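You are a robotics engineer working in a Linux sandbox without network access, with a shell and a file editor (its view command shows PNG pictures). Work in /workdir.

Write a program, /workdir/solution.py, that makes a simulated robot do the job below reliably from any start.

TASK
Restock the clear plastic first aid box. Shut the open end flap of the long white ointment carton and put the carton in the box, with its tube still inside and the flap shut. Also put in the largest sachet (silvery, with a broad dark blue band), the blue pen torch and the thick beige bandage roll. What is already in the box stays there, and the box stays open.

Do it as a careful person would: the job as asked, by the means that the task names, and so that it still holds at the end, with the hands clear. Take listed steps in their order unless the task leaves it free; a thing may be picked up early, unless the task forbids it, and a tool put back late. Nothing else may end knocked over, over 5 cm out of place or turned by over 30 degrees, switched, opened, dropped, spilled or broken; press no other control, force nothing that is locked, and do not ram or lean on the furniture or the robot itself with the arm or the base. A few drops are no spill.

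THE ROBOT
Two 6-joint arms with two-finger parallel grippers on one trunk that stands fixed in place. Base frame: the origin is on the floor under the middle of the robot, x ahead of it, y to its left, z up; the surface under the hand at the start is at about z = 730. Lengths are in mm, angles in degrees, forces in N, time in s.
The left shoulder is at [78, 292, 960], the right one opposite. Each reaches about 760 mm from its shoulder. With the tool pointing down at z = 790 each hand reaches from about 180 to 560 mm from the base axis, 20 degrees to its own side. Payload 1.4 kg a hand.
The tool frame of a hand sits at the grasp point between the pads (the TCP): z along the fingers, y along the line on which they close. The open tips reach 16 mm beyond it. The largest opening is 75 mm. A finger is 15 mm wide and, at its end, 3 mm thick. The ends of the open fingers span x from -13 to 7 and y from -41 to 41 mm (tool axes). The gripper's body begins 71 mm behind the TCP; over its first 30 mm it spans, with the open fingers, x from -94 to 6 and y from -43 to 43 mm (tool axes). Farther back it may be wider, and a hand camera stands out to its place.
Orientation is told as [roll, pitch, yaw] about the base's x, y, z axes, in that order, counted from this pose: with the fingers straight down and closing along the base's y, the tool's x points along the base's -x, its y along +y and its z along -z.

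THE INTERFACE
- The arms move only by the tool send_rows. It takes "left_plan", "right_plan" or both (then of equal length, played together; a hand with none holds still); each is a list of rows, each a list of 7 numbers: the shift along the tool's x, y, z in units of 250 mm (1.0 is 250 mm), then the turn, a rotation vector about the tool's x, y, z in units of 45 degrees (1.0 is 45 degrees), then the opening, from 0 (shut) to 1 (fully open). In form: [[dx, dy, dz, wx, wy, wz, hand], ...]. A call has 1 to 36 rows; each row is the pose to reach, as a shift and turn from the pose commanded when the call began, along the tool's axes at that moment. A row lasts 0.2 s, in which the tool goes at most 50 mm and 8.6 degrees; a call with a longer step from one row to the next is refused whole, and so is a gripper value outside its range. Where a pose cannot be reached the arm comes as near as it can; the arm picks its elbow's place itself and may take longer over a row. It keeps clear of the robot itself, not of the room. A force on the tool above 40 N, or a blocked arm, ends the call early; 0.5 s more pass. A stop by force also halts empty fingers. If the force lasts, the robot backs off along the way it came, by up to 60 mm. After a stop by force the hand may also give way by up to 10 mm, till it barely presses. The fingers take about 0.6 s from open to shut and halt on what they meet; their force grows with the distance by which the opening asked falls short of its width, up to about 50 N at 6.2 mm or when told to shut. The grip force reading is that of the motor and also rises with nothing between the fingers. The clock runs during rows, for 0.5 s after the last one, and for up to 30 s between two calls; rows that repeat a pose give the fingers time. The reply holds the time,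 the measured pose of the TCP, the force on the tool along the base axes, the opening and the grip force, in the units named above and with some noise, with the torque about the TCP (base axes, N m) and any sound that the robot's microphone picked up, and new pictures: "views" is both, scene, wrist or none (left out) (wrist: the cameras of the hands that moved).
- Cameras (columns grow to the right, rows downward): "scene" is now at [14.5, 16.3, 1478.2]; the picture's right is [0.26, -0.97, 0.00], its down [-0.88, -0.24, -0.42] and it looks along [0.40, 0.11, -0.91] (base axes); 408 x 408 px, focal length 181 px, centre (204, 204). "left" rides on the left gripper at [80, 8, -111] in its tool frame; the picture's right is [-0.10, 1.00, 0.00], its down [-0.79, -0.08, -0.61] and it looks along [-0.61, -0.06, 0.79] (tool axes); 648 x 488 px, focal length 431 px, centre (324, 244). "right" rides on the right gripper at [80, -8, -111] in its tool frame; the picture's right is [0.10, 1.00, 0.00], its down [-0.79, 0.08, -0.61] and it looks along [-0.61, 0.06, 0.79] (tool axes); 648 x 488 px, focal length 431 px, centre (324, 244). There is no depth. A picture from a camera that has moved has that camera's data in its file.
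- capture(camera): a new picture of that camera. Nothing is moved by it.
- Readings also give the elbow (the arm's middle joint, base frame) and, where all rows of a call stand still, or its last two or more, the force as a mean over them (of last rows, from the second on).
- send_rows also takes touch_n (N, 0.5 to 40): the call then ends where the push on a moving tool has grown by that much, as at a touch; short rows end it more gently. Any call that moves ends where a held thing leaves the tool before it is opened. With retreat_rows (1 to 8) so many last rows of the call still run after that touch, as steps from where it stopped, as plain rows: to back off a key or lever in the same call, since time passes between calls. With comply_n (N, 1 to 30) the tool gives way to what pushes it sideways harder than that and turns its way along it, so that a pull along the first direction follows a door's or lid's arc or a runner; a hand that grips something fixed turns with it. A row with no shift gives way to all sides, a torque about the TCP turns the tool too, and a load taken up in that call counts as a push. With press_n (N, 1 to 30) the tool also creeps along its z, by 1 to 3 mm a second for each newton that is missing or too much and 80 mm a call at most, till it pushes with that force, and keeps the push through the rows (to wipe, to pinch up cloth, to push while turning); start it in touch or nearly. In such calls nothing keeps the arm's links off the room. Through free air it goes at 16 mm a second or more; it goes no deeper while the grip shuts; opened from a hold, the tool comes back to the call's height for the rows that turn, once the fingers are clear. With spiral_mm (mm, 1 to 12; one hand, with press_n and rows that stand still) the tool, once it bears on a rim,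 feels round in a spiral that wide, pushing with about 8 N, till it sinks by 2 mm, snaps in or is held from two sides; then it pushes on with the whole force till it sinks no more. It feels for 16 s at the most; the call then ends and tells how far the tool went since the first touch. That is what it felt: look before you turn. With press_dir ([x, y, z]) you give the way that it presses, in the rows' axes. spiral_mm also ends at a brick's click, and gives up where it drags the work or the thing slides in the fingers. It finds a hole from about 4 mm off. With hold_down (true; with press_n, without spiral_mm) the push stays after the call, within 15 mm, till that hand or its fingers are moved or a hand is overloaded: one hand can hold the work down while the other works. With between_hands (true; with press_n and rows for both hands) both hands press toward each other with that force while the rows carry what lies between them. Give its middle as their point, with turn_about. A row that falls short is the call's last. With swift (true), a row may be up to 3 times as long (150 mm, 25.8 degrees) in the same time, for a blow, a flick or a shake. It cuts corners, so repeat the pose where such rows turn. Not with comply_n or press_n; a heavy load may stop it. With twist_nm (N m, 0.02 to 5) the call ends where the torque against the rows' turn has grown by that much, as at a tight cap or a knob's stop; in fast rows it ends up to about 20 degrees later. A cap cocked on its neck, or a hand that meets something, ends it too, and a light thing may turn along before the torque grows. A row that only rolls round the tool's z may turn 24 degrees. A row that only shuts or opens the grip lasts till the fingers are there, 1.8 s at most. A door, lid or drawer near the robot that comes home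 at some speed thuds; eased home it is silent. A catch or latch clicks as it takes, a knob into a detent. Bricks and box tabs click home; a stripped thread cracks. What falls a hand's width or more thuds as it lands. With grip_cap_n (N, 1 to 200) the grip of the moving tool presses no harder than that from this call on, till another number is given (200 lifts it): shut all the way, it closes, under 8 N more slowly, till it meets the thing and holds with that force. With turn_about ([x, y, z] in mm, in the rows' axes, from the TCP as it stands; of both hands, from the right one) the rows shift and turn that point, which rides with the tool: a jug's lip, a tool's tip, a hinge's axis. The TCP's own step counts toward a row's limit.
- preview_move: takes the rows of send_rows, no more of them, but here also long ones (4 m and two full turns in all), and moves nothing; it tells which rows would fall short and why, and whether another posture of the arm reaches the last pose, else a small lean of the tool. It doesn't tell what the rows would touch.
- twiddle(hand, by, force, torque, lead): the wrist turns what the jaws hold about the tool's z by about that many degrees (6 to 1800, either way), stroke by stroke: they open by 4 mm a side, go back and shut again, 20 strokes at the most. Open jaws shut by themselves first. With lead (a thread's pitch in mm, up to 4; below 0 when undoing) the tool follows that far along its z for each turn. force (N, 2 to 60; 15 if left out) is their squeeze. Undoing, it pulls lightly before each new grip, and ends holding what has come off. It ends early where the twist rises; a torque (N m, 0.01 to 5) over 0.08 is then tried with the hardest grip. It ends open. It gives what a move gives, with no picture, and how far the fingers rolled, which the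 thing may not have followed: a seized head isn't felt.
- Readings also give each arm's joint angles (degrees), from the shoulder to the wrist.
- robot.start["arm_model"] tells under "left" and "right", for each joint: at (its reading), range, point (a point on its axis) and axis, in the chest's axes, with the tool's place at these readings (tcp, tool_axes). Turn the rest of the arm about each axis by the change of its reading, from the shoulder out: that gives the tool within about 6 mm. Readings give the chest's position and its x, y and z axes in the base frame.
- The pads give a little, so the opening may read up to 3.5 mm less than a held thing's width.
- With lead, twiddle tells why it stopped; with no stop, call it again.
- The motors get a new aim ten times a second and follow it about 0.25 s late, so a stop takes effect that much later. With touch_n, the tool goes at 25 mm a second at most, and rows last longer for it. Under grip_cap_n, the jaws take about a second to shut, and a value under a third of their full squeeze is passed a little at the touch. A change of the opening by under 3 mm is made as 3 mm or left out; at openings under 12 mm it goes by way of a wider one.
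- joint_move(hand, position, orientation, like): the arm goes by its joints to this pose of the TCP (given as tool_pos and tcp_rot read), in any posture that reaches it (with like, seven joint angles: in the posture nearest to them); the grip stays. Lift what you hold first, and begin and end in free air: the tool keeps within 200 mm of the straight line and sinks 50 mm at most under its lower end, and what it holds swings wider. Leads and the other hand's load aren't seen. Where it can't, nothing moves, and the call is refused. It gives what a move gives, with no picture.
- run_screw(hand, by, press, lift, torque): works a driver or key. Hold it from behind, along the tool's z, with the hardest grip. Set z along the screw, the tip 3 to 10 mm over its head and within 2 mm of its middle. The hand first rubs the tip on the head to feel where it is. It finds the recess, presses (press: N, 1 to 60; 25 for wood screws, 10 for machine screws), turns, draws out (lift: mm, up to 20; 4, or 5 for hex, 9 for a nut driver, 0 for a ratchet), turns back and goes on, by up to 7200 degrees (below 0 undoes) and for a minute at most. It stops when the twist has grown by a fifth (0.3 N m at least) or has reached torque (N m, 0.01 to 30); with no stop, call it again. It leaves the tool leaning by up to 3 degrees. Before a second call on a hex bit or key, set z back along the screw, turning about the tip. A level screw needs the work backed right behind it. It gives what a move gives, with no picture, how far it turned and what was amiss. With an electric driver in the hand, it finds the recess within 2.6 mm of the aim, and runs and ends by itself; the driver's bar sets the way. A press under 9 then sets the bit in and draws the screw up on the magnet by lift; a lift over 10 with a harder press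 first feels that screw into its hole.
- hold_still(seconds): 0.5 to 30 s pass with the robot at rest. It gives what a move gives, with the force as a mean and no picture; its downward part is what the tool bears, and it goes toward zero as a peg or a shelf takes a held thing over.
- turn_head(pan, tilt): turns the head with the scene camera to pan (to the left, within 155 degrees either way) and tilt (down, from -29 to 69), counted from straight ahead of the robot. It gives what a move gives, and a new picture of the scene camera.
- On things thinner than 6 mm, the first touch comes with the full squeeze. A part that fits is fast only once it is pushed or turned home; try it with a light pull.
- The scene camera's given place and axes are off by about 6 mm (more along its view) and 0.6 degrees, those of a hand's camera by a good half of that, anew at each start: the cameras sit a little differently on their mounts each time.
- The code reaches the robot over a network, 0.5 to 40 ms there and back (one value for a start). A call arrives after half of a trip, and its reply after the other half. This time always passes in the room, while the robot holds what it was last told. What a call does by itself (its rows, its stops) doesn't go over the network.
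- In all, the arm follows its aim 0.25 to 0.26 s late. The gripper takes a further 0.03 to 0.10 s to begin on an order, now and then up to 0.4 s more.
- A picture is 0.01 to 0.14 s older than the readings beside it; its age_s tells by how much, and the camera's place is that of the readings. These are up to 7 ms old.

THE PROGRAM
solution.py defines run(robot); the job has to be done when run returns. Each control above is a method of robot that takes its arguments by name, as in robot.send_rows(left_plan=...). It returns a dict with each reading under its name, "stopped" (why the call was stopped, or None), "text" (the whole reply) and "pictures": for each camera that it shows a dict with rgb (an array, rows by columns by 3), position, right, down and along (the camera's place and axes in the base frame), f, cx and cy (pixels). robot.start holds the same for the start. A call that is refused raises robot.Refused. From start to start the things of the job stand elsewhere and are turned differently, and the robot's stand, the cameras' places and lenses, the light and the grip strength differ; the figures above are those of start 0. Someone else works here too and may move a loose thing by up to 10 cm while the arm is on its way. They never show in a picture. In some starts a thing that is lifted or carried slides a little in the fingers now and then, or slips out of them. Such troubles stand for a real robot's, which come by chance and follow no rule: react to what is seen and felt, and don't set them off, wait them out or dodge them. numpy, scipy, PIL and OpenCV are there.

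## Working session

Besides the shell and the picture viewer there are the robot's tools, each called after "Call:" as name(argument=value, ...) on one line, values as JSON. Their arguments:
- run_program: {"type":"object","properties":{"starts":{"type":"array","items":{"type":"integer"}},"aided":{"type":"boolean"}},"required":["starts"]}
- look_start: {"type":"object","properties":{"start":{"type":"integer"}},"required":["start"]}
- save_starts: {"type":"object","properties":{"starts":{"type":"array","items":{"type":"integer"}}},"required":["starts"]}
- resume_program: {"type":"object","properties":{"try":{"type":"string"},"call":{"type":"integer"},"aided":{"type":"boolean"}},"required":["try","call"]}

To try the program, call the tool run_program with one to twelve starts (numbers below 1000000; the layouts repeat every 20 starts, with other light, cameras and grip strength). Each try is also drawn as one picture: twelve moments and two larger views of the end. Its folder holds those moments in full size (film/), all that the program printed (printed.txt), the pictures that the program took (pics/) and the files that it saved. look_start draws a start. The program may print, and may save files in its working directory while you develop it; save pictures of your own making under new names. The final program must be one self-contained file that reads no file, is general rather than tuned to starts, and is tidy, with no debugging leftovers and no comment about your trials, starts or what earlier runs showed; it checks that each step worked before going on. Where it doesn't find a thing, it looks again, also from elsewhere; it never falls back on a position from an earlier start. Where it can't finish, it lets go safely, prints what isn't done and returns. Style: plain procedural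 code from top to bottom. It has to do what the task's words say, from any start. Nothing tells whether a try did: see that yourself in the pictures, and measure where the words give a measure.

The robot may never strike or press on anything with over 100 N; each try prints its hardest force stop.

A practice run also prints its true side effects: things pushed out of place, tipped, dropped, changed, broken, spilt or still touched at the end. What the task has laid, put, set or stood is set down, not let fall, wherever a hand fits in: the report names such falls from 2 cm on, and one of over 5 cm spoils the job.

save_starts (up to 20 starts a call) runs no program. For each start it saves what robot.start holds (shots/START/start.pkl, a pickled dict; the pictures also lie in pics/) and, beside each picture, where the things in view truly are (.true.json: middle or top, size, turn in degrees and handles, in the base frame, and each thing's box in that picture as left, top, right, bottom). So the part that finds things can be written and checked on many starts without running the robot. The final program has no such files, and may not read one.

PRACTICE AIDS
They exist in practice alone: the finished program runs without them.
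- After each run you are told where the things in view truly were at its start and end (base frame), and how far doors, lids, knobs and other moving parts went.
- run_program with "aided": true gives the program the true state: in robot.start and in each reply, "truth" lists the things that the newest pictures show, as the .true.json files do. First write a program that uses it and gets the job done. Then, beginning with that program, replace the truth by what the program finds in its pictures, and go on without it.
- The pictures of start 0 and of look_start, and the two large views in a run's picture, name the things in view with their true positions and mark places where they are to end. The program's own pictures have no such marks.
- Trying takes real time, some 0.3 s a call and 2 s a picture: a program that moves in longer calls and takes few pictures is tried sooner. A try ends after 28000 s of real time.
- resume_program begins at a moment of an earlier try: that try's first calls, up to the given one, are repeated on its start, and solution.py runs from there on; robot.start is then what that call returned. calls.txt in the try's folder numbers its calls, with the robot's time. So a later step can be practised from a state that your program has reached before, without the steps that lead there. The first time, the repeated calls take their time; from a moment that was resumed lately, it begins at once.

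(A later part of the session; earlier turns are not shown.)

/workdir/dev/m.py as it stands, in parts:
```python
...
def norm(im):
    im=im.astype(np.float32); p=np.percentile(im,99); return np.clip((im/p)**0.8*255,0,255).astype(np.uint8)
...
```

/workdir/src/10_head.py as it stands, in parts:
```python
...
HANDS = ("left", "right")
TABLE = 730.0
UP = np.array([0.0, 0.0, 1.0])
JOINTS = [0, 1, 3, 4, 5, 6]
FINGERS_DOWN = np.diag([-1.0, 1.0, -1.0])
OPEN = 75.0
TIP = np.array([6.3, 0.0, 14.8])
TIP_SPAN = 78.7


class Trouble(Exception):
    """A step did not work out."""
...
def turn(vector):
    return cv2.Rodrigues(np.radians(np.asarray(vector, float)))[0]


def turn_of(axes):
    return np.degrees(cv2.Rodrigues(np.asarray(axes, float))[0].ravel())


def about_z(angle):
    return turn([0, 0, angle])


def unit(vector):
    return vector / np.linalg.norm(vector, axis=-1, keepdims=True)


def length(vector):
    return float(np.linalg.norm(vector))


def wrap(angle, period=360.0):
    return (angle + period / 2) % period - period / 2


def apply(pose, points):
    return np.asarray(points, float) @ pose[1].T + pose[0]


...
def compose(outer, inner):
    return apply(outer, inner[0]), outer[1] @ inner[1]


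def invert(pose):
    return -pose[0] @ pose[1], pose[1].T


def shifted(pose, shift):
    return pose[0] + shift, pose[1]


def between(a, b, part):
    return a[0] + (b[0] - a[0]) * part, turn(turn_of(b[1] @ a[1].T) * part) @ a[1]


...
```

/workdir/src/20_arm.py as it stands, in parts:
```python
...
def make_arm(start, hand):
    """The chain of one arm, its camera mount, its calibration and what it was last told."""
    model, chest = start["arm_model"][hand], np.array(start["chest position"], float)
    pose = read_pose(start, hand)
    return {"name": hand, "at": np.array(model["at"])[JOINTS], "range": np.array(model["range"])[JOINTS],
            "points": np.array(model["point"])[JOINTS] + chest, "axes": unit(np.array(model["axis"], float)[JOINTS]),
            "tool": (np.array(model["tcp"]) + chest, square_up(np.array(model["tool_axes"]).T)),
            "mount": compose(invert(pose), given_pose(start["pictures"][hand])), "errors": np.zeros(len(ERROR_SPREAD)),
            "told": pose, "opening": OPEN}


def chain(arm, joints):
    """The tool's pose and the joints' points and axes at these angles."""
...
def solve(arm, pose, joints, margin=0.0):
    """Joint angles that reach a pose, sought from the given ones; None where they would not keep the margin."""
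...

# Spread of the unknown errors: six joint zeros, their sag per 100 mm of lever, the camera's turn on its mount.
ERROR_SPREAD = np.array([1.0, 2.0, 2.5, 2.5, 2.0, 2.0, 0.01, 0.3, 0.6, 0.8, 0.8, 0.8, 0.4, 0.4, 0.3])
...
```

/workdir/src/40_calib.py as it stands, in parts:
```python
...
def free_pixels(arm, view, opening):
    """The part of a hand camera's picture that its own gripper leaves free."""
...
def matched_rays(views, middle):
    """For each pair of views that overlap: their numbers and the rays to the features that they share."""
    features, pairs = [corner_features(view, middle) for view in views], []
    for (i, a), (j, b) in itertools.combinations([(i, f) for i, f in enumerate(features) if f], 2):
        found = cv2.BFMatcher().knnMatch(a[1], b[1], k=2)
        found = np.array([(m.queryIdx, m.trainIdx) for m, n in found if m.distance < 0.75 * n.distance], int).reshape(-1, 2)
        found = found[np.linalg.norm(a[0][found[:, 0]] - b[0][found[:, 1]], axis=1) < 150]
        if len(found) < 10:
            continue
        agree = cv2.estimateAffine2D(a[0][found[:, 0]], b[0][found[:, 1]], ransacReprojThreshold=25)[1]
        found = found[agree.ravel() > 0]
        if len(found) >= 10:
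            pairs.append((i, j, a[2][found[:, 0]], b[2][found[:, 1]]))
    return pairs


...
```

```bash
cd /workdir; python3 - <<'E'
import re
s=open('src/20_arm.py').read()
a=s.index('# Spread of the unknown errors')
s=s[:a]+'''# How far off the arm may be: its joints' zeros, their sag per 100 mm of lever, the camera's turn on its mount,
# the tilt of the arm's foot and its shift.
ERROR_SPREAD = np.array([1.0, 2.0, 2.5, 2.5, 1.5, 2.5, 0.01, 0.2, 0.4, 0.6, 0.8, 0.5, 0.3, 0.3, 0.3, 1.0, 1.0, 6.0, 6.0, 6.0])


def joint_errors(arm, joints, errors):
    tool, points, hinges = chain(arm, joints)
    lever = np.cross(apply(tool, [-30, 0, -110]) - points, -UP) / 100
    return errors[:6] + errors[6:12] * (hinges * lever).sum(axis=1)


def footing(arm, errors):
    tilt = turn([errors[15], errors[16], 0])
    return arm["points"][0] - tilt @ arm["points"][0] + errors[17:20], tilt


def true_pose(arm, joints, errors=None):
    """Where the tool truly is when the motors read these angles."""
    errors = arm["errors"] if errors is None else errors
    return compose(footing(arm, errors), chain(arm, joints + joint_errors(arm, joints, errors))[0])


def camera_pose(arm, joints, errors=None):
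    errors = arm["errors"] if errors is None else errors
    twist = turn(errors[12:15])
    return compose(true_pose(arm, joints, errors), compose((TIP - twist @ TIP, twist), arm["mount"]))


def motor_angles(arm, pose, near=None, margin=1.0):
    """What the motors read when the tool truly is at a pose; None where that is out of reach."""
    pose = compose(invert(footing(arm, arm["errors"])), pose)
    wrist = apply(pose, WRIST) - arm["points"][0]
    if length(wrist) > 640:
        return None
    if near is None:
        swing = np.degrees(np.arctan2(wrist[1], wrist[0]))
        roll = wrap(np.degrees(np.arctan2(-pose[1][0, 1], pose[1][1, 1])) - swing)
        near = np.array([swing * arm["axes"][0][2], 30, 90, 40, 90, roll * np.sign(arm["axes"][5] @ -arm["tool"][1][:, 2])])
    joints = solve(arm, pose, near)
    if joints is None:
        return None
    joints = joints - joint_errors(arm, joints - arm["errors"][:6], arm["errors"])
    inside = (joints > arm["range"][:, 0] + margin).all() and (joints < arm["range"][:, 1] - margin).all()
    return joints if inside and joints[2] > 12 else None


def hand_balls(opening):
    """Balls (x, y, z, radius in tool axes) that fill the fingers, the gripper's body, its camera and the wrist."""
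    balls = []
    for z, side in itertools.product((16, 8, 0, -10, -20, -30, -40, -50, -60, -70), (-1, 1)):
        thick = np.interp(-z, [-16, 2, 38, 63], [3, 5.5, 20, 26])
        for x in np.linspace(7, -6 - 0.75 * (16 - z), 2 + (16 - z) // 20):
            balls += [(x, side * opening / 2, z, 0), (x, side * (opening / 2 + thick), z, 0)]
    balls += [(x, y, -86, 15) for x in np.linspace(-80, -8, 5) for y in (-29, -10, 10, 29)]
    balls += [(-44, 0, z, 38) for z in (-115, -140, -166, -195)]
    balls += [(x, 0, z, 14) for x, z in ((10, -115), (30, -122), (50, -128))]
    balls += [(86 + 8 * a, 14 * b, -119 + 6 * a, 22) for a in (-1, 1) for b in (-1, 1)]
    return np.array(balls, float)


def arm_balls(arm, joints, opening):
    """Balls in the base frame that fill a whole arm."""
    balls = hand_balls(opening)
    balls[:, :3] = apply(true_pose(arm, joints), balls[:, :3])
    points = chain(arm, joints)[1]
    links = np.vstack([np.linspace(points[i], points[i + 1], 7) for i in (1, 2)] + [points[4]])
    return np.vstack([balls, np.c_[links, np.full(len(links), 45.0)]])


def gap_between(balls, others):
    apart = np.linalg.norm(balls[:, None, :3] - others[None, :, :3], axis=2)
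    return float((apart - balls[:, 3:] - others[:, 3]).min())


'''
s=s.replace('"told": pose, "opening": OPEN}','"told": np.array(start[hand + "_joint angles"])[JOINTS], "lead": np.zeros(6), "opening": OPEN}')
open('src/20_arm.py','w').write(s)
s=open('src/10_head.py').read()
s=s.replace('TIP_SPAN = 78.7\n','TIP_SPAN = 78.7\nWRIST = np.array([-44.5, 0.0, -166.0])\nFRICTION_LAG = np.array([0.25, 0.35, 0.55, 0.5, 0.4, 0.4])\n')
open('src/10_head.py','w').write(s)
s=open('src/40_calib.py').read()
s=s.replace('''        found = cv2.BFMatcher()''','''        if length(views[i]["pose"][0] - views[j]["pose"][0]) < 30:
            continue
        found = cv2.BFMatcher()''')
open('src/40_calib.py','w').write(s)
E
cat > src/30_move.py <<'E'
# ---------------------------------------------------------------- moving

def other(hand):
    return HANDS[1 - HANDS.index(hand)]


def joints_of(bot, hand):
    return np.array(bot["reply"][hand + "_joint angles"])[JOINTS]


def pose_of(bot, hand):
    return true_pose(bot["arms"][hand], joints_of(bot, hand))


def balls_of(bot, hand):
    return arm_balls(bot["arms"][hand], joints_of(bot, hand), bot["reply"][hand + "_width"])


def play(bot, hand, path, **options):
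    """Lead the motors through a list of joint angles, a row each and ahead of their friction. Tells what stopped them."""
    arm = bot["arms"][hand]
    last, aims = joints_of(bot, hand), []
    offset = arm["told"] - arm["lead"] - last
    for joints in path:
        arm["lead"] = np.clip(arm["lead"] + 8 * (joints - last), -FRICTION_LAG, FRICTION_LAG)
        aims.append(np.clip(joints + offset + arm["lead"], arm["range"][:, 0] + 0.2, arm["range"][:, 1] - 0.2))
        last = joints
    while aims:
        batch, aims = aims[:36], aims[36:]
        steps = [compose(invert(chain(arm, arm["told"])[0]), chain(arm, aim)[0]) for aim in batch]
        rows = [np.r_[step[0] / 250, turn_of(step[1]) / 45, arm["opening"] / OPEN].tolist() for step in steps]
        reply = bot["reply"] = bot["robot"].send_rows(**{hand + "_plan": rows}, **options)
        arm["told"] = batch[-1]
        if reply["stopped"] or "out of reach" in reply["text"] or "press_n" in options:
            arm["told"] = joints_of(bot, hand) + arm["lead"]
        if reply["stopped"]:
            return reply["stopped"]
    return None


def hold(bot, hand, opening, rows=1, **options):
    """Set the fingers' opening while the arm stands."""
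    arm = bot["arms"][hand]
    arm["opening"] = float(opening)
    bot["reply"] = bot["robot"].send_rows(**{hand + "_plan": [[0] * 6 + [opening / OPEN]] * rows}, **options)
    return bot["reply"][hand + "_width"]


def sweep(arm, start, goal, stride=38.0):
    """Joint angles from start to goal, evenly spaced in steps that a row can take."""
    probes = [chain(arm, start + (goal - start) * k / 12)[0] for k in range(13)]
    most = max(max(length(b[0] - a[0]) / stride, length(turn_of(b[1] @ a[1].T)) * 6.2 / stride) for a, b in zip(probes, probes[1:]))
    count = int(np.ceil(12 * most + 0.01))
    return [start + (goal - start) * k / count for k in range(1, count + 1)]


def line(arm, joints, goal, stride):
    """Joint angles along the straight line from the tool's pose at these angles to a goal; None if it is out of reach."""
    start, path = true_pose(arm, joints), []
    count = int(np.ceil(max(length(goal[0] - start[0]), 6.2 * length(turn_of(goal[1] @ start[1].T))) / stride + 0.01))
    for k in range(1, count + 1):
        joints = motor_angles(arm, between(start, goal, k / count), joints, 0.3)
        if joints is None:
            return None
        path.append(joints)
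    return path


def slide(bot, hand, goal, stride=15.0, **options):
    """Move the tool straight to a true pose. Tells what stopped it."""
    path = line(bot["arms"][hand], joints_of(bot, hand), goal, stride)
    if path is None:
        raise Trouble("a pose is out of reach")
    return play(bot, hand, path, **options)


def settle(bot, hand, goal, within=1.0, stride=15.0):
    """Move straight to a pose in free air and work off what the soft joints leave."""
    for _ in range(4):
        stopped = slide(bot, hand, goal, stride)
        if stopped:
            raise Trouble("the " + hand + " hand was stopped: " + stopped)
        now = pose_of(bot, hand)
        if length(now[0] - goal[0]) < within and length(turn_of(now[1] @ goal[1].T)) < 0.6 * within:
            return


def lowest(arm, joints, extra=None):
    balls = hand_balls(OPEN) if extra is None else np.vstack([hand_balls(OPEN), extra])
    return float((apply(true_pose(arm, joints), balls[:, :3])[:, 2] - balls[:, 3]).min())


def route(bot, hand, start, goal, load=None, stride=38.0):
    """A way by the joints that does not sag under its ends and keeps off the other arm; None if there is none."""
    arm, others = bot["arms"][hand], balls_of(bot, other(hand))
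    floor = min(lowest(arm, start, load), lowest(arm, goal, load), TABLE + 130) - 4
    room = min([25.0] + [gap_between(arm_balls(arm, q, OPEN), others) - 5 for q in (start, goal)])
    for back in (0, 5, 10, 18, 30, 45):
        middle = (start + goal) / 2 + [0, -back, back / 4, 0, 0, 0]
        path = sweep(arm, start, middle, stride) + sweep(arm, middle, goal, stride)
        if all(lowest(arm, q, load) > floor and gap_between(arm_balls(arm, q, OPEN), others) > room for q in path):
            return path
    return None


def travel(bot, hand, goal, load=None, stride=38.0):
    """Go by the joints through free air."""
    path = route(bot, hand, joints_of(bot, hand), goal, load, stride)
    if path is None:
        raise Trouble("there is no free way for the " + hand + " arm")
    stopped = play(bot, hand, path)
    if stopped:
        raise Trouble("the " + hand + " hand was stopped: " + stopped)


def park_angles(bot, hand):
    side = 1 if hand == "left" else -1
    return motor_angles(bot["arms"][hand], (np.array([215.0, 330.0 * side, TABLE + 260]), FINGERS_DOWN))


def park(bot, hand):
    if np.abs(park_angles(bot, hand) - joints_of(bot, hand)).max() > 6:
        travel(bot, hand, park_angles(bot, hand))


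def look(bot, hand):
    """A new picture of a hand's camera, with the camera's true pose."""
    arm = bot["arms"][hand]
    view = dict(bot["robot"].capture(camera=hand)["pictures"][hand], hand=hand, joints=joints_of(bot, hand))
    view["pose"] = camera_pose(arm, view["joints"])
    view["free"] = free_pixels(arm, view, bot["reply"][hand + "_width"])
    return view


def viewpoints(bot, hand, spot, distances=(230, 290, 350)):
    """Joint angles from which a hand's camera sees a spot, with the hand well above the table's things."""
    arm, others, found = bot["arms"][hand], balls_of(bot, other(hand)), []
    swing = np.degrees(np.arctan2(*(spot - arm["points"][0])[1::-1]))
    for distance, lean, sway, roll in itertools.product(distances, (-10, 10, 30), (-18, 0, 18), (-70, -35, 0, 35, 70)):
        axes = about_z(swing) @ turn([0, -lean, 0]) @ turn([sway, 0, 0]) @ about_z(roll) @ FINGERS_DOWN
        pose = (spot - axes @ (arm["mount"][0] + distance * unit(np.array([-0.42, 0, 0.91]))), axes)
        if pose[0][0] < 190 or pose[0][2] < TABLE + 115:
            continue
        joints = motor_angles(arm, pose, margin=5)
        if joints is not None and lowest(arm, joints) > TABLE + 110 and gap_between(arm_balls(arm, joints, OPEN), others) > 50:
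            found.append(joints)
    return found


def most_varied(choices, count):
    """Of a list of joint angles, so many that differ most, in an order that is short to go through."""
    picked = choices[:1]
    while 0 < len(picked) < min(count, len(choices)):
        picked.append(max(choices, key=lambda q: min(length((q - p) * [2, 1, 1, 1, 2, 0.7]) for p in picked)))
    return sorted(picked, key=lambda q: q[5])


E
cat > dev/build.sh <<'E'
#!/bin/bash
# build.sh [extra]: concatenate the sources (and a dev file) into solution.py
cd /workdir; cat src/*.py "$@" > solution.py; python3 -m py_compile solution.py && wc -l solution.py
E
chmod +x dev/build.sh
cat > dev/x1.py <<'E'
import pickle
np.set_printoptions(suppress=True,precision=2,linewidth=170)
def run(robot):
    bot={'robot':robot,'reply':robot.start,'arms':{h:make_arm(robot.start,h) for h in HANDS}}
    T={t['name']:t for t in robot.start['truth']}; views=[]; lag=[]
    def go(h,q):
        q0=joints_of(bot,h); travel(bot,h,q); lag.append((h,q0,q,joints_of(bot,h),bot['arms'][h]['told'].copy(),bot['arms'][h]['lead'].copy()))
    park(bot,'right'); park(bot,'left')
    scene=robot.capture(camera='scene')['pictures']['scene']
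    spot=(np.array(T['ointment carton']['centre'])+T['rehydration salts sachet']['centre'])/2 if 'rehydration salts sachet' in T else np.array(T['ointment carton']['centre'])
    for h,ys in(('left',(380,160)),('right',(-240,-30))):
        for x,y in((230,ys[0]),(230,ys[1]),(370,ys[1]),(370,ys[0])):
            q=motor_angles(bot['arms'][h],(np.array([x,y,980.]),FINGERS_DOWN))
            if q is None: print('no',h,x,y); continue
            go(h,q); views.append(look(bot,h))
        vp=viewpoints(bot,h,spot); print(h,len(vp))
        for q in most_varied(vp,6): go(h,q); views.append(look(bot,h))
        # small steps
        p=pose_of(bot,h)
        for d in([0,0,-15],[0,0,-5],[0,0,2],[3,0,0],[-2,0,0],[0,2,0],[0,-1,0],[0,0,20]):
            p=shifted(p,d); q0=joints_of(bot,h); q=motor_angles(bot['arms'][h],p,q0); 
            if q is None: break
            slide(bot,h,p); lag.append((h+'s',q0,q,joints_of(bot,h),bot['arms'][h]['told'].copy(),bot['arms'][h]['lead'].copy(),pose_of(bot,h)[0]-p[0]))
        park(bot,h)
    pickle.dump(dict(start=robot.start,views=views,scene=scene,lag=lag),open('log.pkl','wb'))
E
dev/build.sh dev/x1.py
cat > dev/t13.py <<'E'
import pickle,time
exec(open('solution.py').read())
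st=pickle.load(open('shots/2/start.pkl','rb')); bot={'reply':st,'arms':{h:make_arm(st,h) for h in HANDS}}
for h in HANDS:
    t=time.time(); print(park_angles(bot,h),len(viewpoints(bot,h,np.array([300,150,740.]))),time.time()-t); print(len(route(bot,h,joints_of(bot,h),park_angles(bot,h))),time.time()-t)
    a=bot['arms'][h]; n=0
    for k in range(200):
        q=np.array([np.random.uniform(-30,70),np.random.uniform(-10,60),np.random.uniform(30,130),np.random.uniform(0,80),np.random.uniform(60,120),np.random.uniform(-110,110)])
        p=true_pose(a,q)
        if p[1][2,2]<-.7: r=motor_angles(a,p); n+= r is None or np.abs(r-q).max()>.5
    print('ik fails',n)
E
python3 dev/t13.py
```

```text
543 solution.py
[ -8.61 -15.49 115.62  79.86  90.    -8.62] 25 0.21030330657958984
6 0.2331531047821045
ik fails 0
[ -8.53 -15.47 115.63  79.85  90.    -8.54] 37 0.28406620025634766
12 0.3195359706878662
ik fails 0
```

Call:
run_program(starts=[22,23,26,39], aided=true)

```text
start 22: the program ran to its end; ended at 49 s after 47 calls; force stops 0; side effects: none; picture: runs/006_start22/film.png
truly, at the start (base frame, mm): carton flap middle [217.0, 233.0, 758.0], turned to 100.0 degrees (shut 0.0, open 150.0); ointment carton middle [218.0, 304.0, 742.0], turned -91.0 degrees; first aid box middle [386.0, 361.0, 770.0], turned 1.0 degrees; rehydration salts sachet middle [250.0, 464.0, 732.0]; pen torch middle [214.0, 31.0, 738.0], turned -87.0 degrees; crepe bandage middle [430.0, 198.0, 750.0]; clear plastic bag middle [380.0, 379.0, 761.0]; gauze bandage middle [344.0, 367.0, 751.0]; cotton wool roll middle [387.0, 438.0, 753.0]; gauze swab middle [377.0, 352.0, 757.0], its own corners [[360.0, 307.0, 769.0], [422.0, 335.0, 751.0], [395.0, 397.0, 750.0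], [333.0, 371.0, 771.0]], 100% lying open; blister pack middle [350.0, -20.0, 732.0], turned 0.0 degrees; surgical tape roll middle [339.0, 280.0, 757.0], turned 90.0 degrees; first aid lid middle [386.0, 360.0, 736.0], turned -179.0 degrees; bottle cap middle [366.0, 295.0, 750.0], turned 91.0 degrees; antiseptic bottle middle [405.0, 295.0, 750.0], turned 91.0 degrees; blister pack middle [345.0, -160.0, 732.0], turned 14.0 degrees
truly, at the end (base frame, mm): carton flap middle [217.0, 233.0, 758.0], turned to 100.0 degrees (shut 0.0, open 150.0); ointment carton middle [218.0, 304.0, 742.0], turned -91.0 degrees; first aid box middle [386.0, 361.0, 770.0], turned 1.0 degrees; rehydration salts sachet middle [250.0, 464.0, 732.0]; pen torch middle [214.0, 31.0, 738.0], turned -87.0 degrees; crepe bandage middle [430.0, 198.0, 750.0]; hand gel pump bottle pump middle [212.0, -475.0, 928.0], slid to -0.0 (shut 0.0, open 13.0); lid middle [305.0, -440.0, 859.0], turned 80.0 degrees; hand gel pump bottle middle [210.0, -465.0, 818.0], turned 100.0 degrees; rubber stamp middle [200.0, -375.0, 769.0], turned 80.0 degrees; medicine bottle middle [305.0, -440.0, 798.0], turned 80.0 degrees; surgical tape roll middle [339.0, 280.0, 757.0], turned 90.0 degrees; gauze bandage middle [344.0, 367.0, 751.0]; inspection card middle [305.0, -335.0, 730.0], its own corners [[252.0, -378.0, 730.0], [362.0, -372.0, 730.0], [358.0, -292.0, 730.0], [248.0, -298.0, 730.0]], 100% lying open; bottle cap middle [366.0, 295.0, 750.0], turned 91.0 degrees; gauze swab middle [377.0, 352.0, 757.0], its own corners [[360.0, 307.0, 769.0], [422.0, 335.0, 751.0], [395.0, 397.0, 750.0], [333.0, 371.0, 771.0]], 100% lying open
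truly, parts that move: carton flap turns from 0 (shut) to 150 (open) degrees: 100 at the start, 100 to 100 on the way, 100 at the end; hand gel pump bottle pump slides from 0 (shut) to 13 (open) mm: -0 at the start, -0 to -0 on the way, -0 at the end; torch key slides from 0 (shut) to 2 (open) mm: -0 at the start, -0 to -0 on the way, -0 at the end; tweezer arm turns from 0 (shut) to 2 (open) degrees: -0 at the start, -0 to -0 on the way, -0 at the end; Monday lid turns from 0 (shut) to 125 (open) degrees: -0 at the start, -0 to -0 on the way, -0 at the end; Tuesday lid turns from 0 (shut) to 125 (open) degrees: -0 at the start, -0 to -0 on the way, -0 at the end; Wednesday lid turns from 0 (shut) to 125 (open) degrees: -0 at the start, -0 to -0 on the way, -0 at the end
left 36
no right 370 -30
right 0

start 23: the program ran to its end; ended at 68 s after 58 calls; force stops 0; side effects: none; picture: runs/006_start23/film.png
truly, at the start (base frame, mm): carton flap middle [354.0, -24.0, 758.0], turned to 100.0 degrees (shut 0.0, open 150.0); ointment carton middle [405.0, 25.0, 742.0], turned -136.0 degrees; first aid box middle [563.0, -53.0, 770.0], turned -44.0 degrees; rehydration salts sachet middle [540.0, 116.0, 732.0]; pen torch middle [211.0, -190.0, 738.0], turned 18.0 degrees; crepe bandage middle [480.0, -199.0, 750.0]; blister pack middle [269.0, -297.0, 732.0], turned -45.0 degrees; Monday lid middle [212.0, -455.0, 754.0], turned to -0.0 degrees (shut 0.0, open 125.0); Tuesday lid middle [231.0, -473.0, 754.0], turned to -0.0 degrees (shut 0.0, open 125.0); Wednesday lid middle [250.0, -491.0, 754.0], turned to -0.0 degrees (shut 0.0, open 125.0); Thursday lid middle [269.0, -508.0, 754.0], turned to -0.0 degrees (shut 0.0, open 125.0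); Friday lid middle [288.0, -526.0, 754.0], turned to -0.0 degrees (shut 0.0, open 125.0); pill box middle [270.0, -508.0, 741.0], turned -43.0 degrees; Saturday lid middle [307.0, -544.0, 754.0], turned to -0.0 degrees (shut 0.0, open 125.0); Sunday lid middle [326.0, -562.0, 754.0], turned to -0.0 degrees (shut 0.0, open 125.0); surgical tape roll middle [473.0, -77.0, 757.0], turned 45.0 degrees
truly, at the end (base frame, mm): carton flap middle [354.0, -24.0, 758.0], turned to 100.0 degrees (shut 0.0, open 150.0); ointment carton middle [405.0, 25.0, 742.0], turned -136.0 degrees; first aid box middle [563.0, -53.0, 770.0], turned -44.0 degrees; rehydration salts sachet middle [540.0, 116.0, 732.0]; pen torch middle [211.0, -190.0, 738.0], turned 18.0 degrees; crepe bandage middle [480.0, -199.0, 750.0]; blister pack middle [269.0, -297.0, 732.0], turned -45.0 degrees; Monday lid middle [212.0, -455.0, 754.0], turned to -0.0 degrees (shut 0.0, open 125.0); blister pack middle [166.0, -392.0, 732.0], turned -31.0 degrees; Tuesday lid middle [231.0, -473.0, 754.0], turned to -0.0 degrees (shut 0.0, open 125.0); torch key middle [234.0, -182.0, 748.0], slid to -0.0 (shut 0.0, open 2.0); Wednesday lid middle [250.0, -491.0, 754.0], turned to -0.0 degrees (shut 0.0, open 125.0); Thursday lid middle [269.0, -508.0, 754.0], turned to -0.0 degrees (shut 0.0, open 125.0); pill box middle [270.0, -508.0, 741.0], turned -43.0 degrees; Friday lid middle [288.0, -526.0, 754.0], turned to -0.0 degrees (shut 0.0, open 125.0); Saturday lid middle [307.0, -544.0, 754.0], turned to -0.0 degrees (shut 0.0, open 125.0)
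truly, parts that move: carton flap turns from 0 (shut) to 150 (open) degrees: 100 at the start, 100 to 100 on the way, 100 at the end; Monday lid turns from 0 (shut) to 125 (open) degrees: -0 at the start, -0 to -0 on the way, -0 at the end; Tuesday lid turns from 0 (shut) to 125 (open) degrees: -0 at the start, -0 to -0 on the way, -0 at the end; Wednesday lid turns from 0 (shut) to 125 (open) degrees: -0 at the start, -0 to -0 on the way, -0 at the end; Thursday lid turns from 0 (shut) to 125 (open) degrees: -0 at the start, -0 to -0 on the way, -0 at the end; Friday lid turns from 0 (shut) to 125 (open) degrees: -0 at the start, -0 to -0 on the way, -0 at the end; Saturday lid turns from 0 (shut) to 125 (open) degrees: -0 at the start, -0 to -0 on the way, -0 at the end; Sunday lid turns from 0 (shut) to 125 (open) degrees: -0 at the start, -0 to -0 on the way, -0 at the end
left 45
no right 370 -30
right 42

start 26: the program ran to its end; ended at 70 s after 59 calls; force stops 0; side effects: none; picture: runs/006_start26/film.png
truly, at the start (base frame, mm): carton flap middle [367.0, 83.0, 758.0], turned to 100.0 degrees (shut 0.0, open 150.0); ointment carton middle [368.0, 154.0, 742.0], turned -91.0 degrees; first aid box middle [536.0, 211.0, 770.0], turned 1.0 degrees; rehydration salts sachet middle [400.0, 314.0, 732.0]; pen torch middle [397.0, -135.0, 738.0], turned -20.0 degrees; crepe bandage middle [580.0, 48.0, 750.0]; gauze bandage middle [494.0, 217.0, 751.0]; surgical tape roll middle [489.0, 130.0, 757.0], turned 90.0 degrees; clear plastic bag middle [530.0, 229.0, 761.0]; gauze swab middle [527.0, 202.0, 757.0], its own corners [[510.0, 157.0, 769.0], [572.0, 185.0, 751.0], [545.0, 247.0, 750.0], [483.0, 221.0, 771.0]], 100%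 lying open; bottle cap middle [516.0, 145.0, 750.0], turned 91.0 degrees; cotton wool roll middle [537.0, 288.0, 753.0]; first aid lid middle [536.0, 210.0, 736.0], turned -179.0 degrees; antiseptic bottle middle [555.0, 145.0, 750.0], turned 91.0 degrees; blister pack middle [500.0, -170.0, 732.0], turned 0.0 degrees; contents list middle [385.0, -345.0, 731.0], its own corners [[338.0, -422.0, 730.0], [443.0, -415.0, 730.0], [432.0, -268.0, 730.0], [328.0, -275.0, 731.0]], 100% lying open
truly, at the end (base frame, mm): carton flap middle [367.0, 83.0, 758.0], turned to 100.0 degrees (shut 0.0, open 150.0); ointment carton middle [368.0, 154.0, 742.0], turned -91.0 degrees; first aid box middle [536.0, 211.0, 770.0], turned 1.0 degrees; rehydration salts sachet middle [400.0, 314.0, 732.0]; pen torch middle [397.0, -135.0, 738.0], turned -20.0 degrees; crepe bandage middle [580.0, 48.0, 750.0]; contents list middle [385.0, -345.0, 731.0], its own corners [[338.0, -422.0, 730.0], [443.0, -415.0, 730.0], [432.0, -268.0, 730.0], [328.0, -275.0, 731.0]], 100% lying open; rubber stamp middle [350.0, -525.0, 769.0], turned 80.0 degrees; torch key middle [419.0, -143.0, 748.0], slid to -0.0 (shut 0.0, open 2.0); hand gel pump bottle middle [360.0, -615.0, 818.0], turned 100.0 degrees; lid middle [455.0, -590.0, 859.0], turned 80.0 degrees; blister pack middle [495.0, -310.0, 732.0], turned 14.0 degrees; gauze bandage middle [494.0, 217.0, 751.0]; inspection card middle [455.0, -485.0, 730.0], its own corners [[402.0, -528.0, 730.0], [512.0, -522.0, 730.0], [508.0, -442.0, 730.0], [398.0, -448.0, 730.0]], 100% lying open; tweezer arm middle [507.0, -391.0, 735.0], turned to -0.0 degrees (shut 0.0, open 2.0); cotton wool roll middle [537.0, 288.0, 753.0]
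truly, parts that move: carton flap turns from 0 (shut) to 150 (open) degrees: 100 at the start, 100 to 100 on the way, 100 at the end; tweezer arm turns from 0 (shut) to 2 (open) degrees: -0 at the start, -0 to -0 on the way, -0 at the end; torch key slides from 0 (shut) to 2 (open) mm: -0 at the start, -0 to -0 on the way, -0 at the end; Monday lid turns from 0 (shut) to 125 (open) degrees: -0 at the start, -0 to -0 on the way, -0 at the end; Tuesday lid turns from 0 (shut) to 125 (open) degrees: -0 at the start, -0 to -0 on the way, -0 at the end; Wednesday lid turns from 0 (shut) to 125 (open) degrees: -0 at the start, -0 to -0 on the way, -0 at the end
left 60
no right 370 -30
right 13

start 39: the program ran to its end; ended at 70 s after 59 calls; force stops 0; side effects: none; picture: runs/006_start39/film.png
truly, at the start (base frame, mm): carton flap middle [318.0, -59.0, 758.0], turned to 100.0 degrees (shut 0.0, open 150.0); ointment carton middle [369.0, -10.0, 742.0], turned -136.0 degrees; first aid box middle [528.0, -88.0, 770.0], turned -44.0 degrees; rehydration salts sachet middle [505.0, 81.0, 732.0]; pen torch middle [281.0, -238.0, 738.0], turned -89.0 degrees; crepe bandage middle [445.0, -235.0, 750.0]; torch key middle [281.0, -262.0, 748.0], slid to -0.0 (shut 0.0, open 2.0); blister pack middle [233.0, -332.0, 732.0], turned -45.0 degrees; surgical tape roll middle [438.0, -112.0, 757.0], turned 45.0 degrees; bottle cap middle [467.0, -121.0, 750.0], turned 46.0 degrees; antiseptic bottle middle [495.0, -149.0, 750.0], turned 46.0 degrees; gauze bandage middle [503.0, -55.0, 751.0]; gauze swab middle [515.0, -88.0, 757.0], its own corners [[472.0, -108.0, 769.0], [535.0, -132.0, 751.0], [560.0, -69.0, 750.0], [498.0, -44.0, 771.0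]], 100% lying open; clear plastic bag middle [537.0, -71.0, 761.0]; Wednesday lid middle [215.0, -526.0, 754.0], turned to -0.0 degrees (shut 0.0, open 125.0); Thursday lid middle [234.0, -544.0, 754.0], turned to -0.0 degrees (shut 0.0, open 125.0)
truly, at the end (base frame, mm): carton flap middle [318.0, -59.0, 758.0], turned to 100.0 degrees (shut 0.0, open 150.0); ointment carton middle [369.0, -10.0, 742.0], turned -136.0 degrees; first aid box middle [528.0, -88.0, 770.0], turned -44.0 degrees; rehydration salts sachet middle [505.0, 81.0, 732.0]; pen torch middle [281.0, -238.0, 738.0], turned -89.0 degrees; crepe bandage middle [445.0, -235.0, 750.0]; blister pack middle [233.0, -332.0, 732.0], turned -45.0 degrees; torch key middle [281.0, -262.0, 748.0], slid to -0.0 (shut 0.0, open 2.0); Tuesday lid middle [196.0, -508.0, 754.0], turned to -0.0 degrees (shut 0.0, open 125.0); Wednesday lid middle [215.0, -526.0, 754.0], turned to -0.0 degrees (shut 0.0, open 125.0); Thursday lid middle [234.0, -544.0, 754.0], turned to -0.0 degrees (shut 0.0, open 125.0); pill box middle [235.0, -543.0, 741.0], turned -43.0 degrees; Friday lid middle [253.0, -561.0, 754.0], turned to -0.0 degrees (shut 0.0, open 125.0); Saturday lid middle [272.0, -579.0, 754.0], turned to -0.0 degrees (shut 0.0, open 125.0); Sunday lid middle [291.0, -597.0, 754.0], turned to -0.0 degrees (shut 0.0, open 125.0); capsule dish middle [99.0, -601.0, 740.0], turned -45.0 degrees
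truly, parts that move: carton flap turns from 0 (shut) to 150 (open) degrees: 100 at the start, 100 to 100 on the way, 100 at the end; torch key slides from 0 (shut) to 2 (open) mm: -0 at the start, -0 to -0 on the way, -0 at the end; Wednesday lid turns from 0 (shut) to 125 (open) degrees: -0 at the start, -0 to -0 on the way, -0 at the end; Thursday lid turns from 0 (shut) to 125 (open) degrees: -0 at the start, -0 to -0 on the way, -0 at the end; Friday lid turns from 0 (shut) to 125 (open) degrees: -0 at the start, -0 to -0 on the way, -0 at the end; Saturday lid turns from 0 (shut) to 125 (open) degrees: -0 at the start, -0 to -0 on the way, -0 at the end; Sunday lid turns from 0 (shut) to 125 (open) degrees: -0 at the start, -0 to -0 on the way, -0 at the end; Tuesday lid turns from 0 (shut) to 125 (open) degrees: -0 at the start, -0 to -0 on the way, -0 at the end
left 45
no right 370 -30
right 45
```

```bash
cd /workdir && ls && wc -l src/* dev/* && cat src/10_head.py src/20_arm.py
```

```text
__pycache__
dev
pics
runs
shots
solution.py
src
start0
      88 src/10_head.py
     125 src/20_arm.py
     157 src/30_move.py
     148 src/40_calib.py
    8159 dev/a.png
   11573 dev/b.png
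       3 dev/build.sh
      38 dev/camerr.py
     109 dev/gt.py
      24 dev/kin.py
      13 dev/lay.py
      34 dev/lib0.py
      17 dev/lib1.py
      19 dev/m.py
      13 dev/mont.py
      11 dev/mont2.py
    8521 dev/scene0.png
    8884 dev/scene1.png
      11 dev/t1.py
      19 dev/t10.py
      27 dev/t11.py
      16 dev/t12.py
      11 dev/t13.py
       7 dev/t2.py
       7 dev/t3.py
      32 dev/t4.py
      11 dev/t5.py
      28 dev/t6.py
      21 dev/t7.py
      20 dev/t8.py
      28 dev/t9.py
    5625 dev/tmpl_oin.npy
    7959 dev/tmpl_pen.npy
    5837 dev/tmpl_reh.npy
   10685 dev/w.png
      25 dev/x1.py
   68305 total
"""Restock the first aid box: shut the ointment carton, then put it, the sachet, the torch and the bandage in the box.

Lengths are in mm and angles in degrees. A pose is a pair (position, axes as matrix columns) in the base frame.
"""
import itertools

import cv2
import numpy as np

HANDS = ("left", "right")
TABLE = 730.0
UP = np.array([0.0, 0.0, 1.0])
JOINTS = [0, 1, 3, 4, 5, 6]
FINGERS_DOWN = np.diag([-1.0, 1.0, -1.0])
OPEN = 75.0
TIP = np.array([6.3, 0.0, 14.8])
TIP_SPAN = 78.7
WRIST = np.array([-44.5, 0.0, -166.0])
FRICTION_LAG = np.array([0.25, 0.35, 0.55, 0.5, 0.4, 0.4])


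class Trouble(Exception):
    """A step did not work out."""


# ---------------------------------------------------------------- geometry

def turn(vector):
    return cv2.Rodrigues(np.radians(np.asarray(vector, float)))[0]


def turn_of(axes):
    return np.degrees(cv2.Rodrigues(np.asarray(axes, float))[0].ravel())


def about_z(angle):
    return turn([0, 0, angle])


def unit(vector):
    return vector / np.linalg.norm(vector, axis=-1, keepdims=True)


def length(vector):
    return float(np.linalg.norm(vector))


def wrap(angle, period=360.0):
    return (angle + period / 2) % period - period / 2


def apply(pose, points):
    return np.asarray(points, float) @ pose[1].T + pose[0]


def local(pose, points):
    return (np.asarray(points, float) - pose[0]) @ pose[1]


def compose(outer, inner):
    return apply(outer, inner[0]), outer[1] @ inner[1]


def invert(pose):
    return -pose[0] @ pose[1], pose[1].T


def shifted(pose, shift):
    return pose[0] + shift, pose[1]


def between(a, b, part):
    return a[0] + (b[0] - a[0]) * part, turn(turn_of(b[1] @ a[1].T) * part) @ a[1]


def square_up(axes):
    u, _, v = np.linalg.svd(np.asarray(axes, float))
    return u @ v


def heading(axes):
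    return float(np.degrees(np.arctan2(axes[1, 0], axes[0, 0])))


def flat_pose(x, y, z, yaw):
    return np.array([x, y, z], float), about_z(yaw)


# ---------------------------------------------------------------- arm model

def read_pose(reply, hand):
    roll, pitch, yaw = reply[hand + "_tcp_rot"]
    axes = about_z(yaw) @ turn([0, pitch, 0]) @ turn([roll, 0, 0]) @ FINGERS_DOWN
    return np.array(reply[hand + "_tool_pos"], float), axes


def given_pose(picture):
    return np.array(picture["position"], float), square_up(np.c_[picture["right"], picture["down"], picture["along"]])


def make_arm(start, hand):
    """The chain of one arm, its camera mount, its calibration and what it was last told."""
    model, chest = start["arm_model"][hand], np.array(start["chest position"], float)
    pose = read_pose(start, hand)
    return {"name": hand, "at": np.array(model["at"])[JOINTS], "range": np.array(model["range"])[JOINTS],
            "points": np.array(model["point"])[JOINTS] + chest, "axes": unit(np.array(model["axis"], float)[JOINTS]),
            "tool": (np.array(model["tcp"]) + chest, square_up(np.array(model["tool_axes"]).T)),
            "mount": compose(invert(pose), given_pose(start["pictures"][hand])), "errors": np.zeros(len(ERROR_SPREAD)),
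            "told": np.array(start[hand + "_joint angles"])[JOINTS], "lead": np.zeros(6), "opening": OPEN}


def chain(arm, joints):
    """The tool's pose and the joints' points and axes at these angles."""
    shift, axes, points, hinges = np.zeros(3), np.eye(3), np.empty((6, 3)), np.empty((6, 3))
    for i, (point, axis, angle) in enumerate(zip(arm["points"], arm["axes"], np.radians(joints - arm["at"]))):
        points[i], hinges[i] = axes @ point + shift, axes @ axis
        axes = axes @ cv2.Rodrigues(axis * angle)[0]
        shift = points[i] - axes @ point
    return compose((shift, axes), arm["tool"]), points, hinges


def solve(arm, pose, joints, margin=0.0):
    """Joint angles that reach a pose, sought from the given ones; None where they would not keep the margin."""
    low, high = arm["range"][:, 0] + margin, arm["range"][:, 1] - margin
    before = np.inf
    for _ in range(40):
        (place, axes), points, hinges = chain(arm, joints)
        miss = np.r_[pose[0] - place, 200 * np.radians(turn_of(pose[1] @ axes.T))]
        if length(miss) < 0.05:
            return joints
        if abs(before - length(miss)) < 0.003 * length(miss):
            break
        before = length(miss)
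        jacobian = np.vstack([np.cross(hinges, place - points).T, 200 * hinges.T])
        step = np.degrees(np.linalg.solve(jacobian.T @ jacobian + 30 * np.eye(6), jacobian.T @ miss))
        joints = np.clip(joints + step * min(1.0, 30 / np.abs(step).max()), low, high)
    return None


# How far off the arm may be: its joints' zeros, their sag per 100 mm of lever, the camera's turn on its mount,
# the tilt of the arm's foot and its shift.
ERROR_SPREAD = np.array([1.0, 2.0, 2.5, 2.5, 1.5, 2.5, 0.01, 0.2, 0.4, 0.6, 0.8, 0.5, 0.3, 0.3, 0.3, 1.0, 1.0, 6.0, 6.0, 6.0])


def joint_errors(arm, joints, errors):
    tool, points, hinges = chain(arm, joints)
    lever = np.cross(apply(tool, [-30, 0, -110]) - points, -UP) / 100
    return errors[:6] + errors[6:12] * (hinges * lever).sum(axis=1)


def footing(arm, errors):
    tilt = turn([errors[15], errors[16], 0])
    return arm["points"][0] - tilt @ arm["points"][0] + errors[17:20], tilt


def true_pose(arm, joints, errors=None):
    """Where the tool truly is when the motors read these angles."""
    errors = arm["errors"] if errors is None else errors
    return compose(footing(arm, errors), chain(arm, joints + joint_errors(arm, joints, errors))[0])


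def camera_pose(arm, joints, errors=None):
    errors = arm["errors"] if errors is None else errors
    twist = turn(errors[12:15])
    return compose(true_pose(arm, joints, errors), compose((TIP - twist @ TIP, twist), arm["mount"]))


def motor_angles(arm, pose, near=None, margin=1.0):
    """What the motors read when the tool truly is at a pose; None where that is out of reach."""
    pose = compose(invert(footing(arm, arm["errors"])), pose)
    wrist = apply(pose, WRIST) - arm["points"][0]
    if length(wrist) > 640:
        return None
    if near is None:
        swing = np.degrees(np.arctan2(wrist[1], wrist[0]))
        roll = wrap(np.degrees(np.arctan2(-pose[1][0, 1], pose[1][1, 1])) - swing)
        near = np.array([swing * arm["axes"][0][2], 30, 90, 40, 90, roll * np.sign(arm["axes"][5] @ -arm["tool"][1][:, 2])])
    joints = solve(arm, pose, near)
    if joints is None:
        return None
    joints = joints - joint_errors(arm, joints - arm["errors"][:6], arm["errors"])
    inside = (joints > arm["range"][:, 0] + margin).all() and (joints < arm["range"][:, 1] - margin).all()
    return joints if inside and joints[2] > 12 else None


def hand_balls(opening):
    """Balls (x, y, z, radius in tool axes) that fill the fingers, the gripper's body, its camera and the wrist."""
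    balls = []
    for z, side in itertools.product((16, 8, 0, -10, -20, -30, -40, -50, -60, -70), (-1, 1)):
        thick = np.interp(-z, [-16, 2, 38, 63], [3, 5.5, 20, 26])
        for x in np.linspace(7, -6 - 0.75 * (16 - z), 2 + (16 - z) // 20):
            balls += [(x, side * opening / 2, z, 0), (x, side * (opening / 2 + thick), z, 0)]
    balls += [(x, y, -86, 15) for x in np.linspace(-80, -8, 5) for y in (-29, -10, 10, 29)]
    balls += [(-44, 0, z, 38) for z in (-115, -140, -166, -195)]
    balls += [(x, 0, z, 14) for x, z in ((10, -115), (30, -122), (50, -128))]
    balls += [(86 + 8 * a, 14 * b, -119 + 6 * a, 22) for a in (-1, 1) for b in (-1, 1)]
    return np.array(balls, float)


def arm_balls(arm, joints, opening):
    """Balls in the base frame that fill a whole arm."""
    balls = hand_balls(opening)
    balls[:, :3] = apply(true_pose(arm, joints), balls[:, :3])
    points = chain(arm, joints)[1]
    links = np.vstack([np.linspace(points[i], points[i + 1], 7) for i in (1, 2)] + [points[4]])
    return np.vstack([balls, np.c_[links, np.full(len(links), 45.0)]])


def gap_between(balls, others):
    apart = np.linalg.norm(balls[:, None, :3] - others[None, :, :3], axis=2)
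    return float((apart - balls[:, 3:] - others[:, 3]).min())
```

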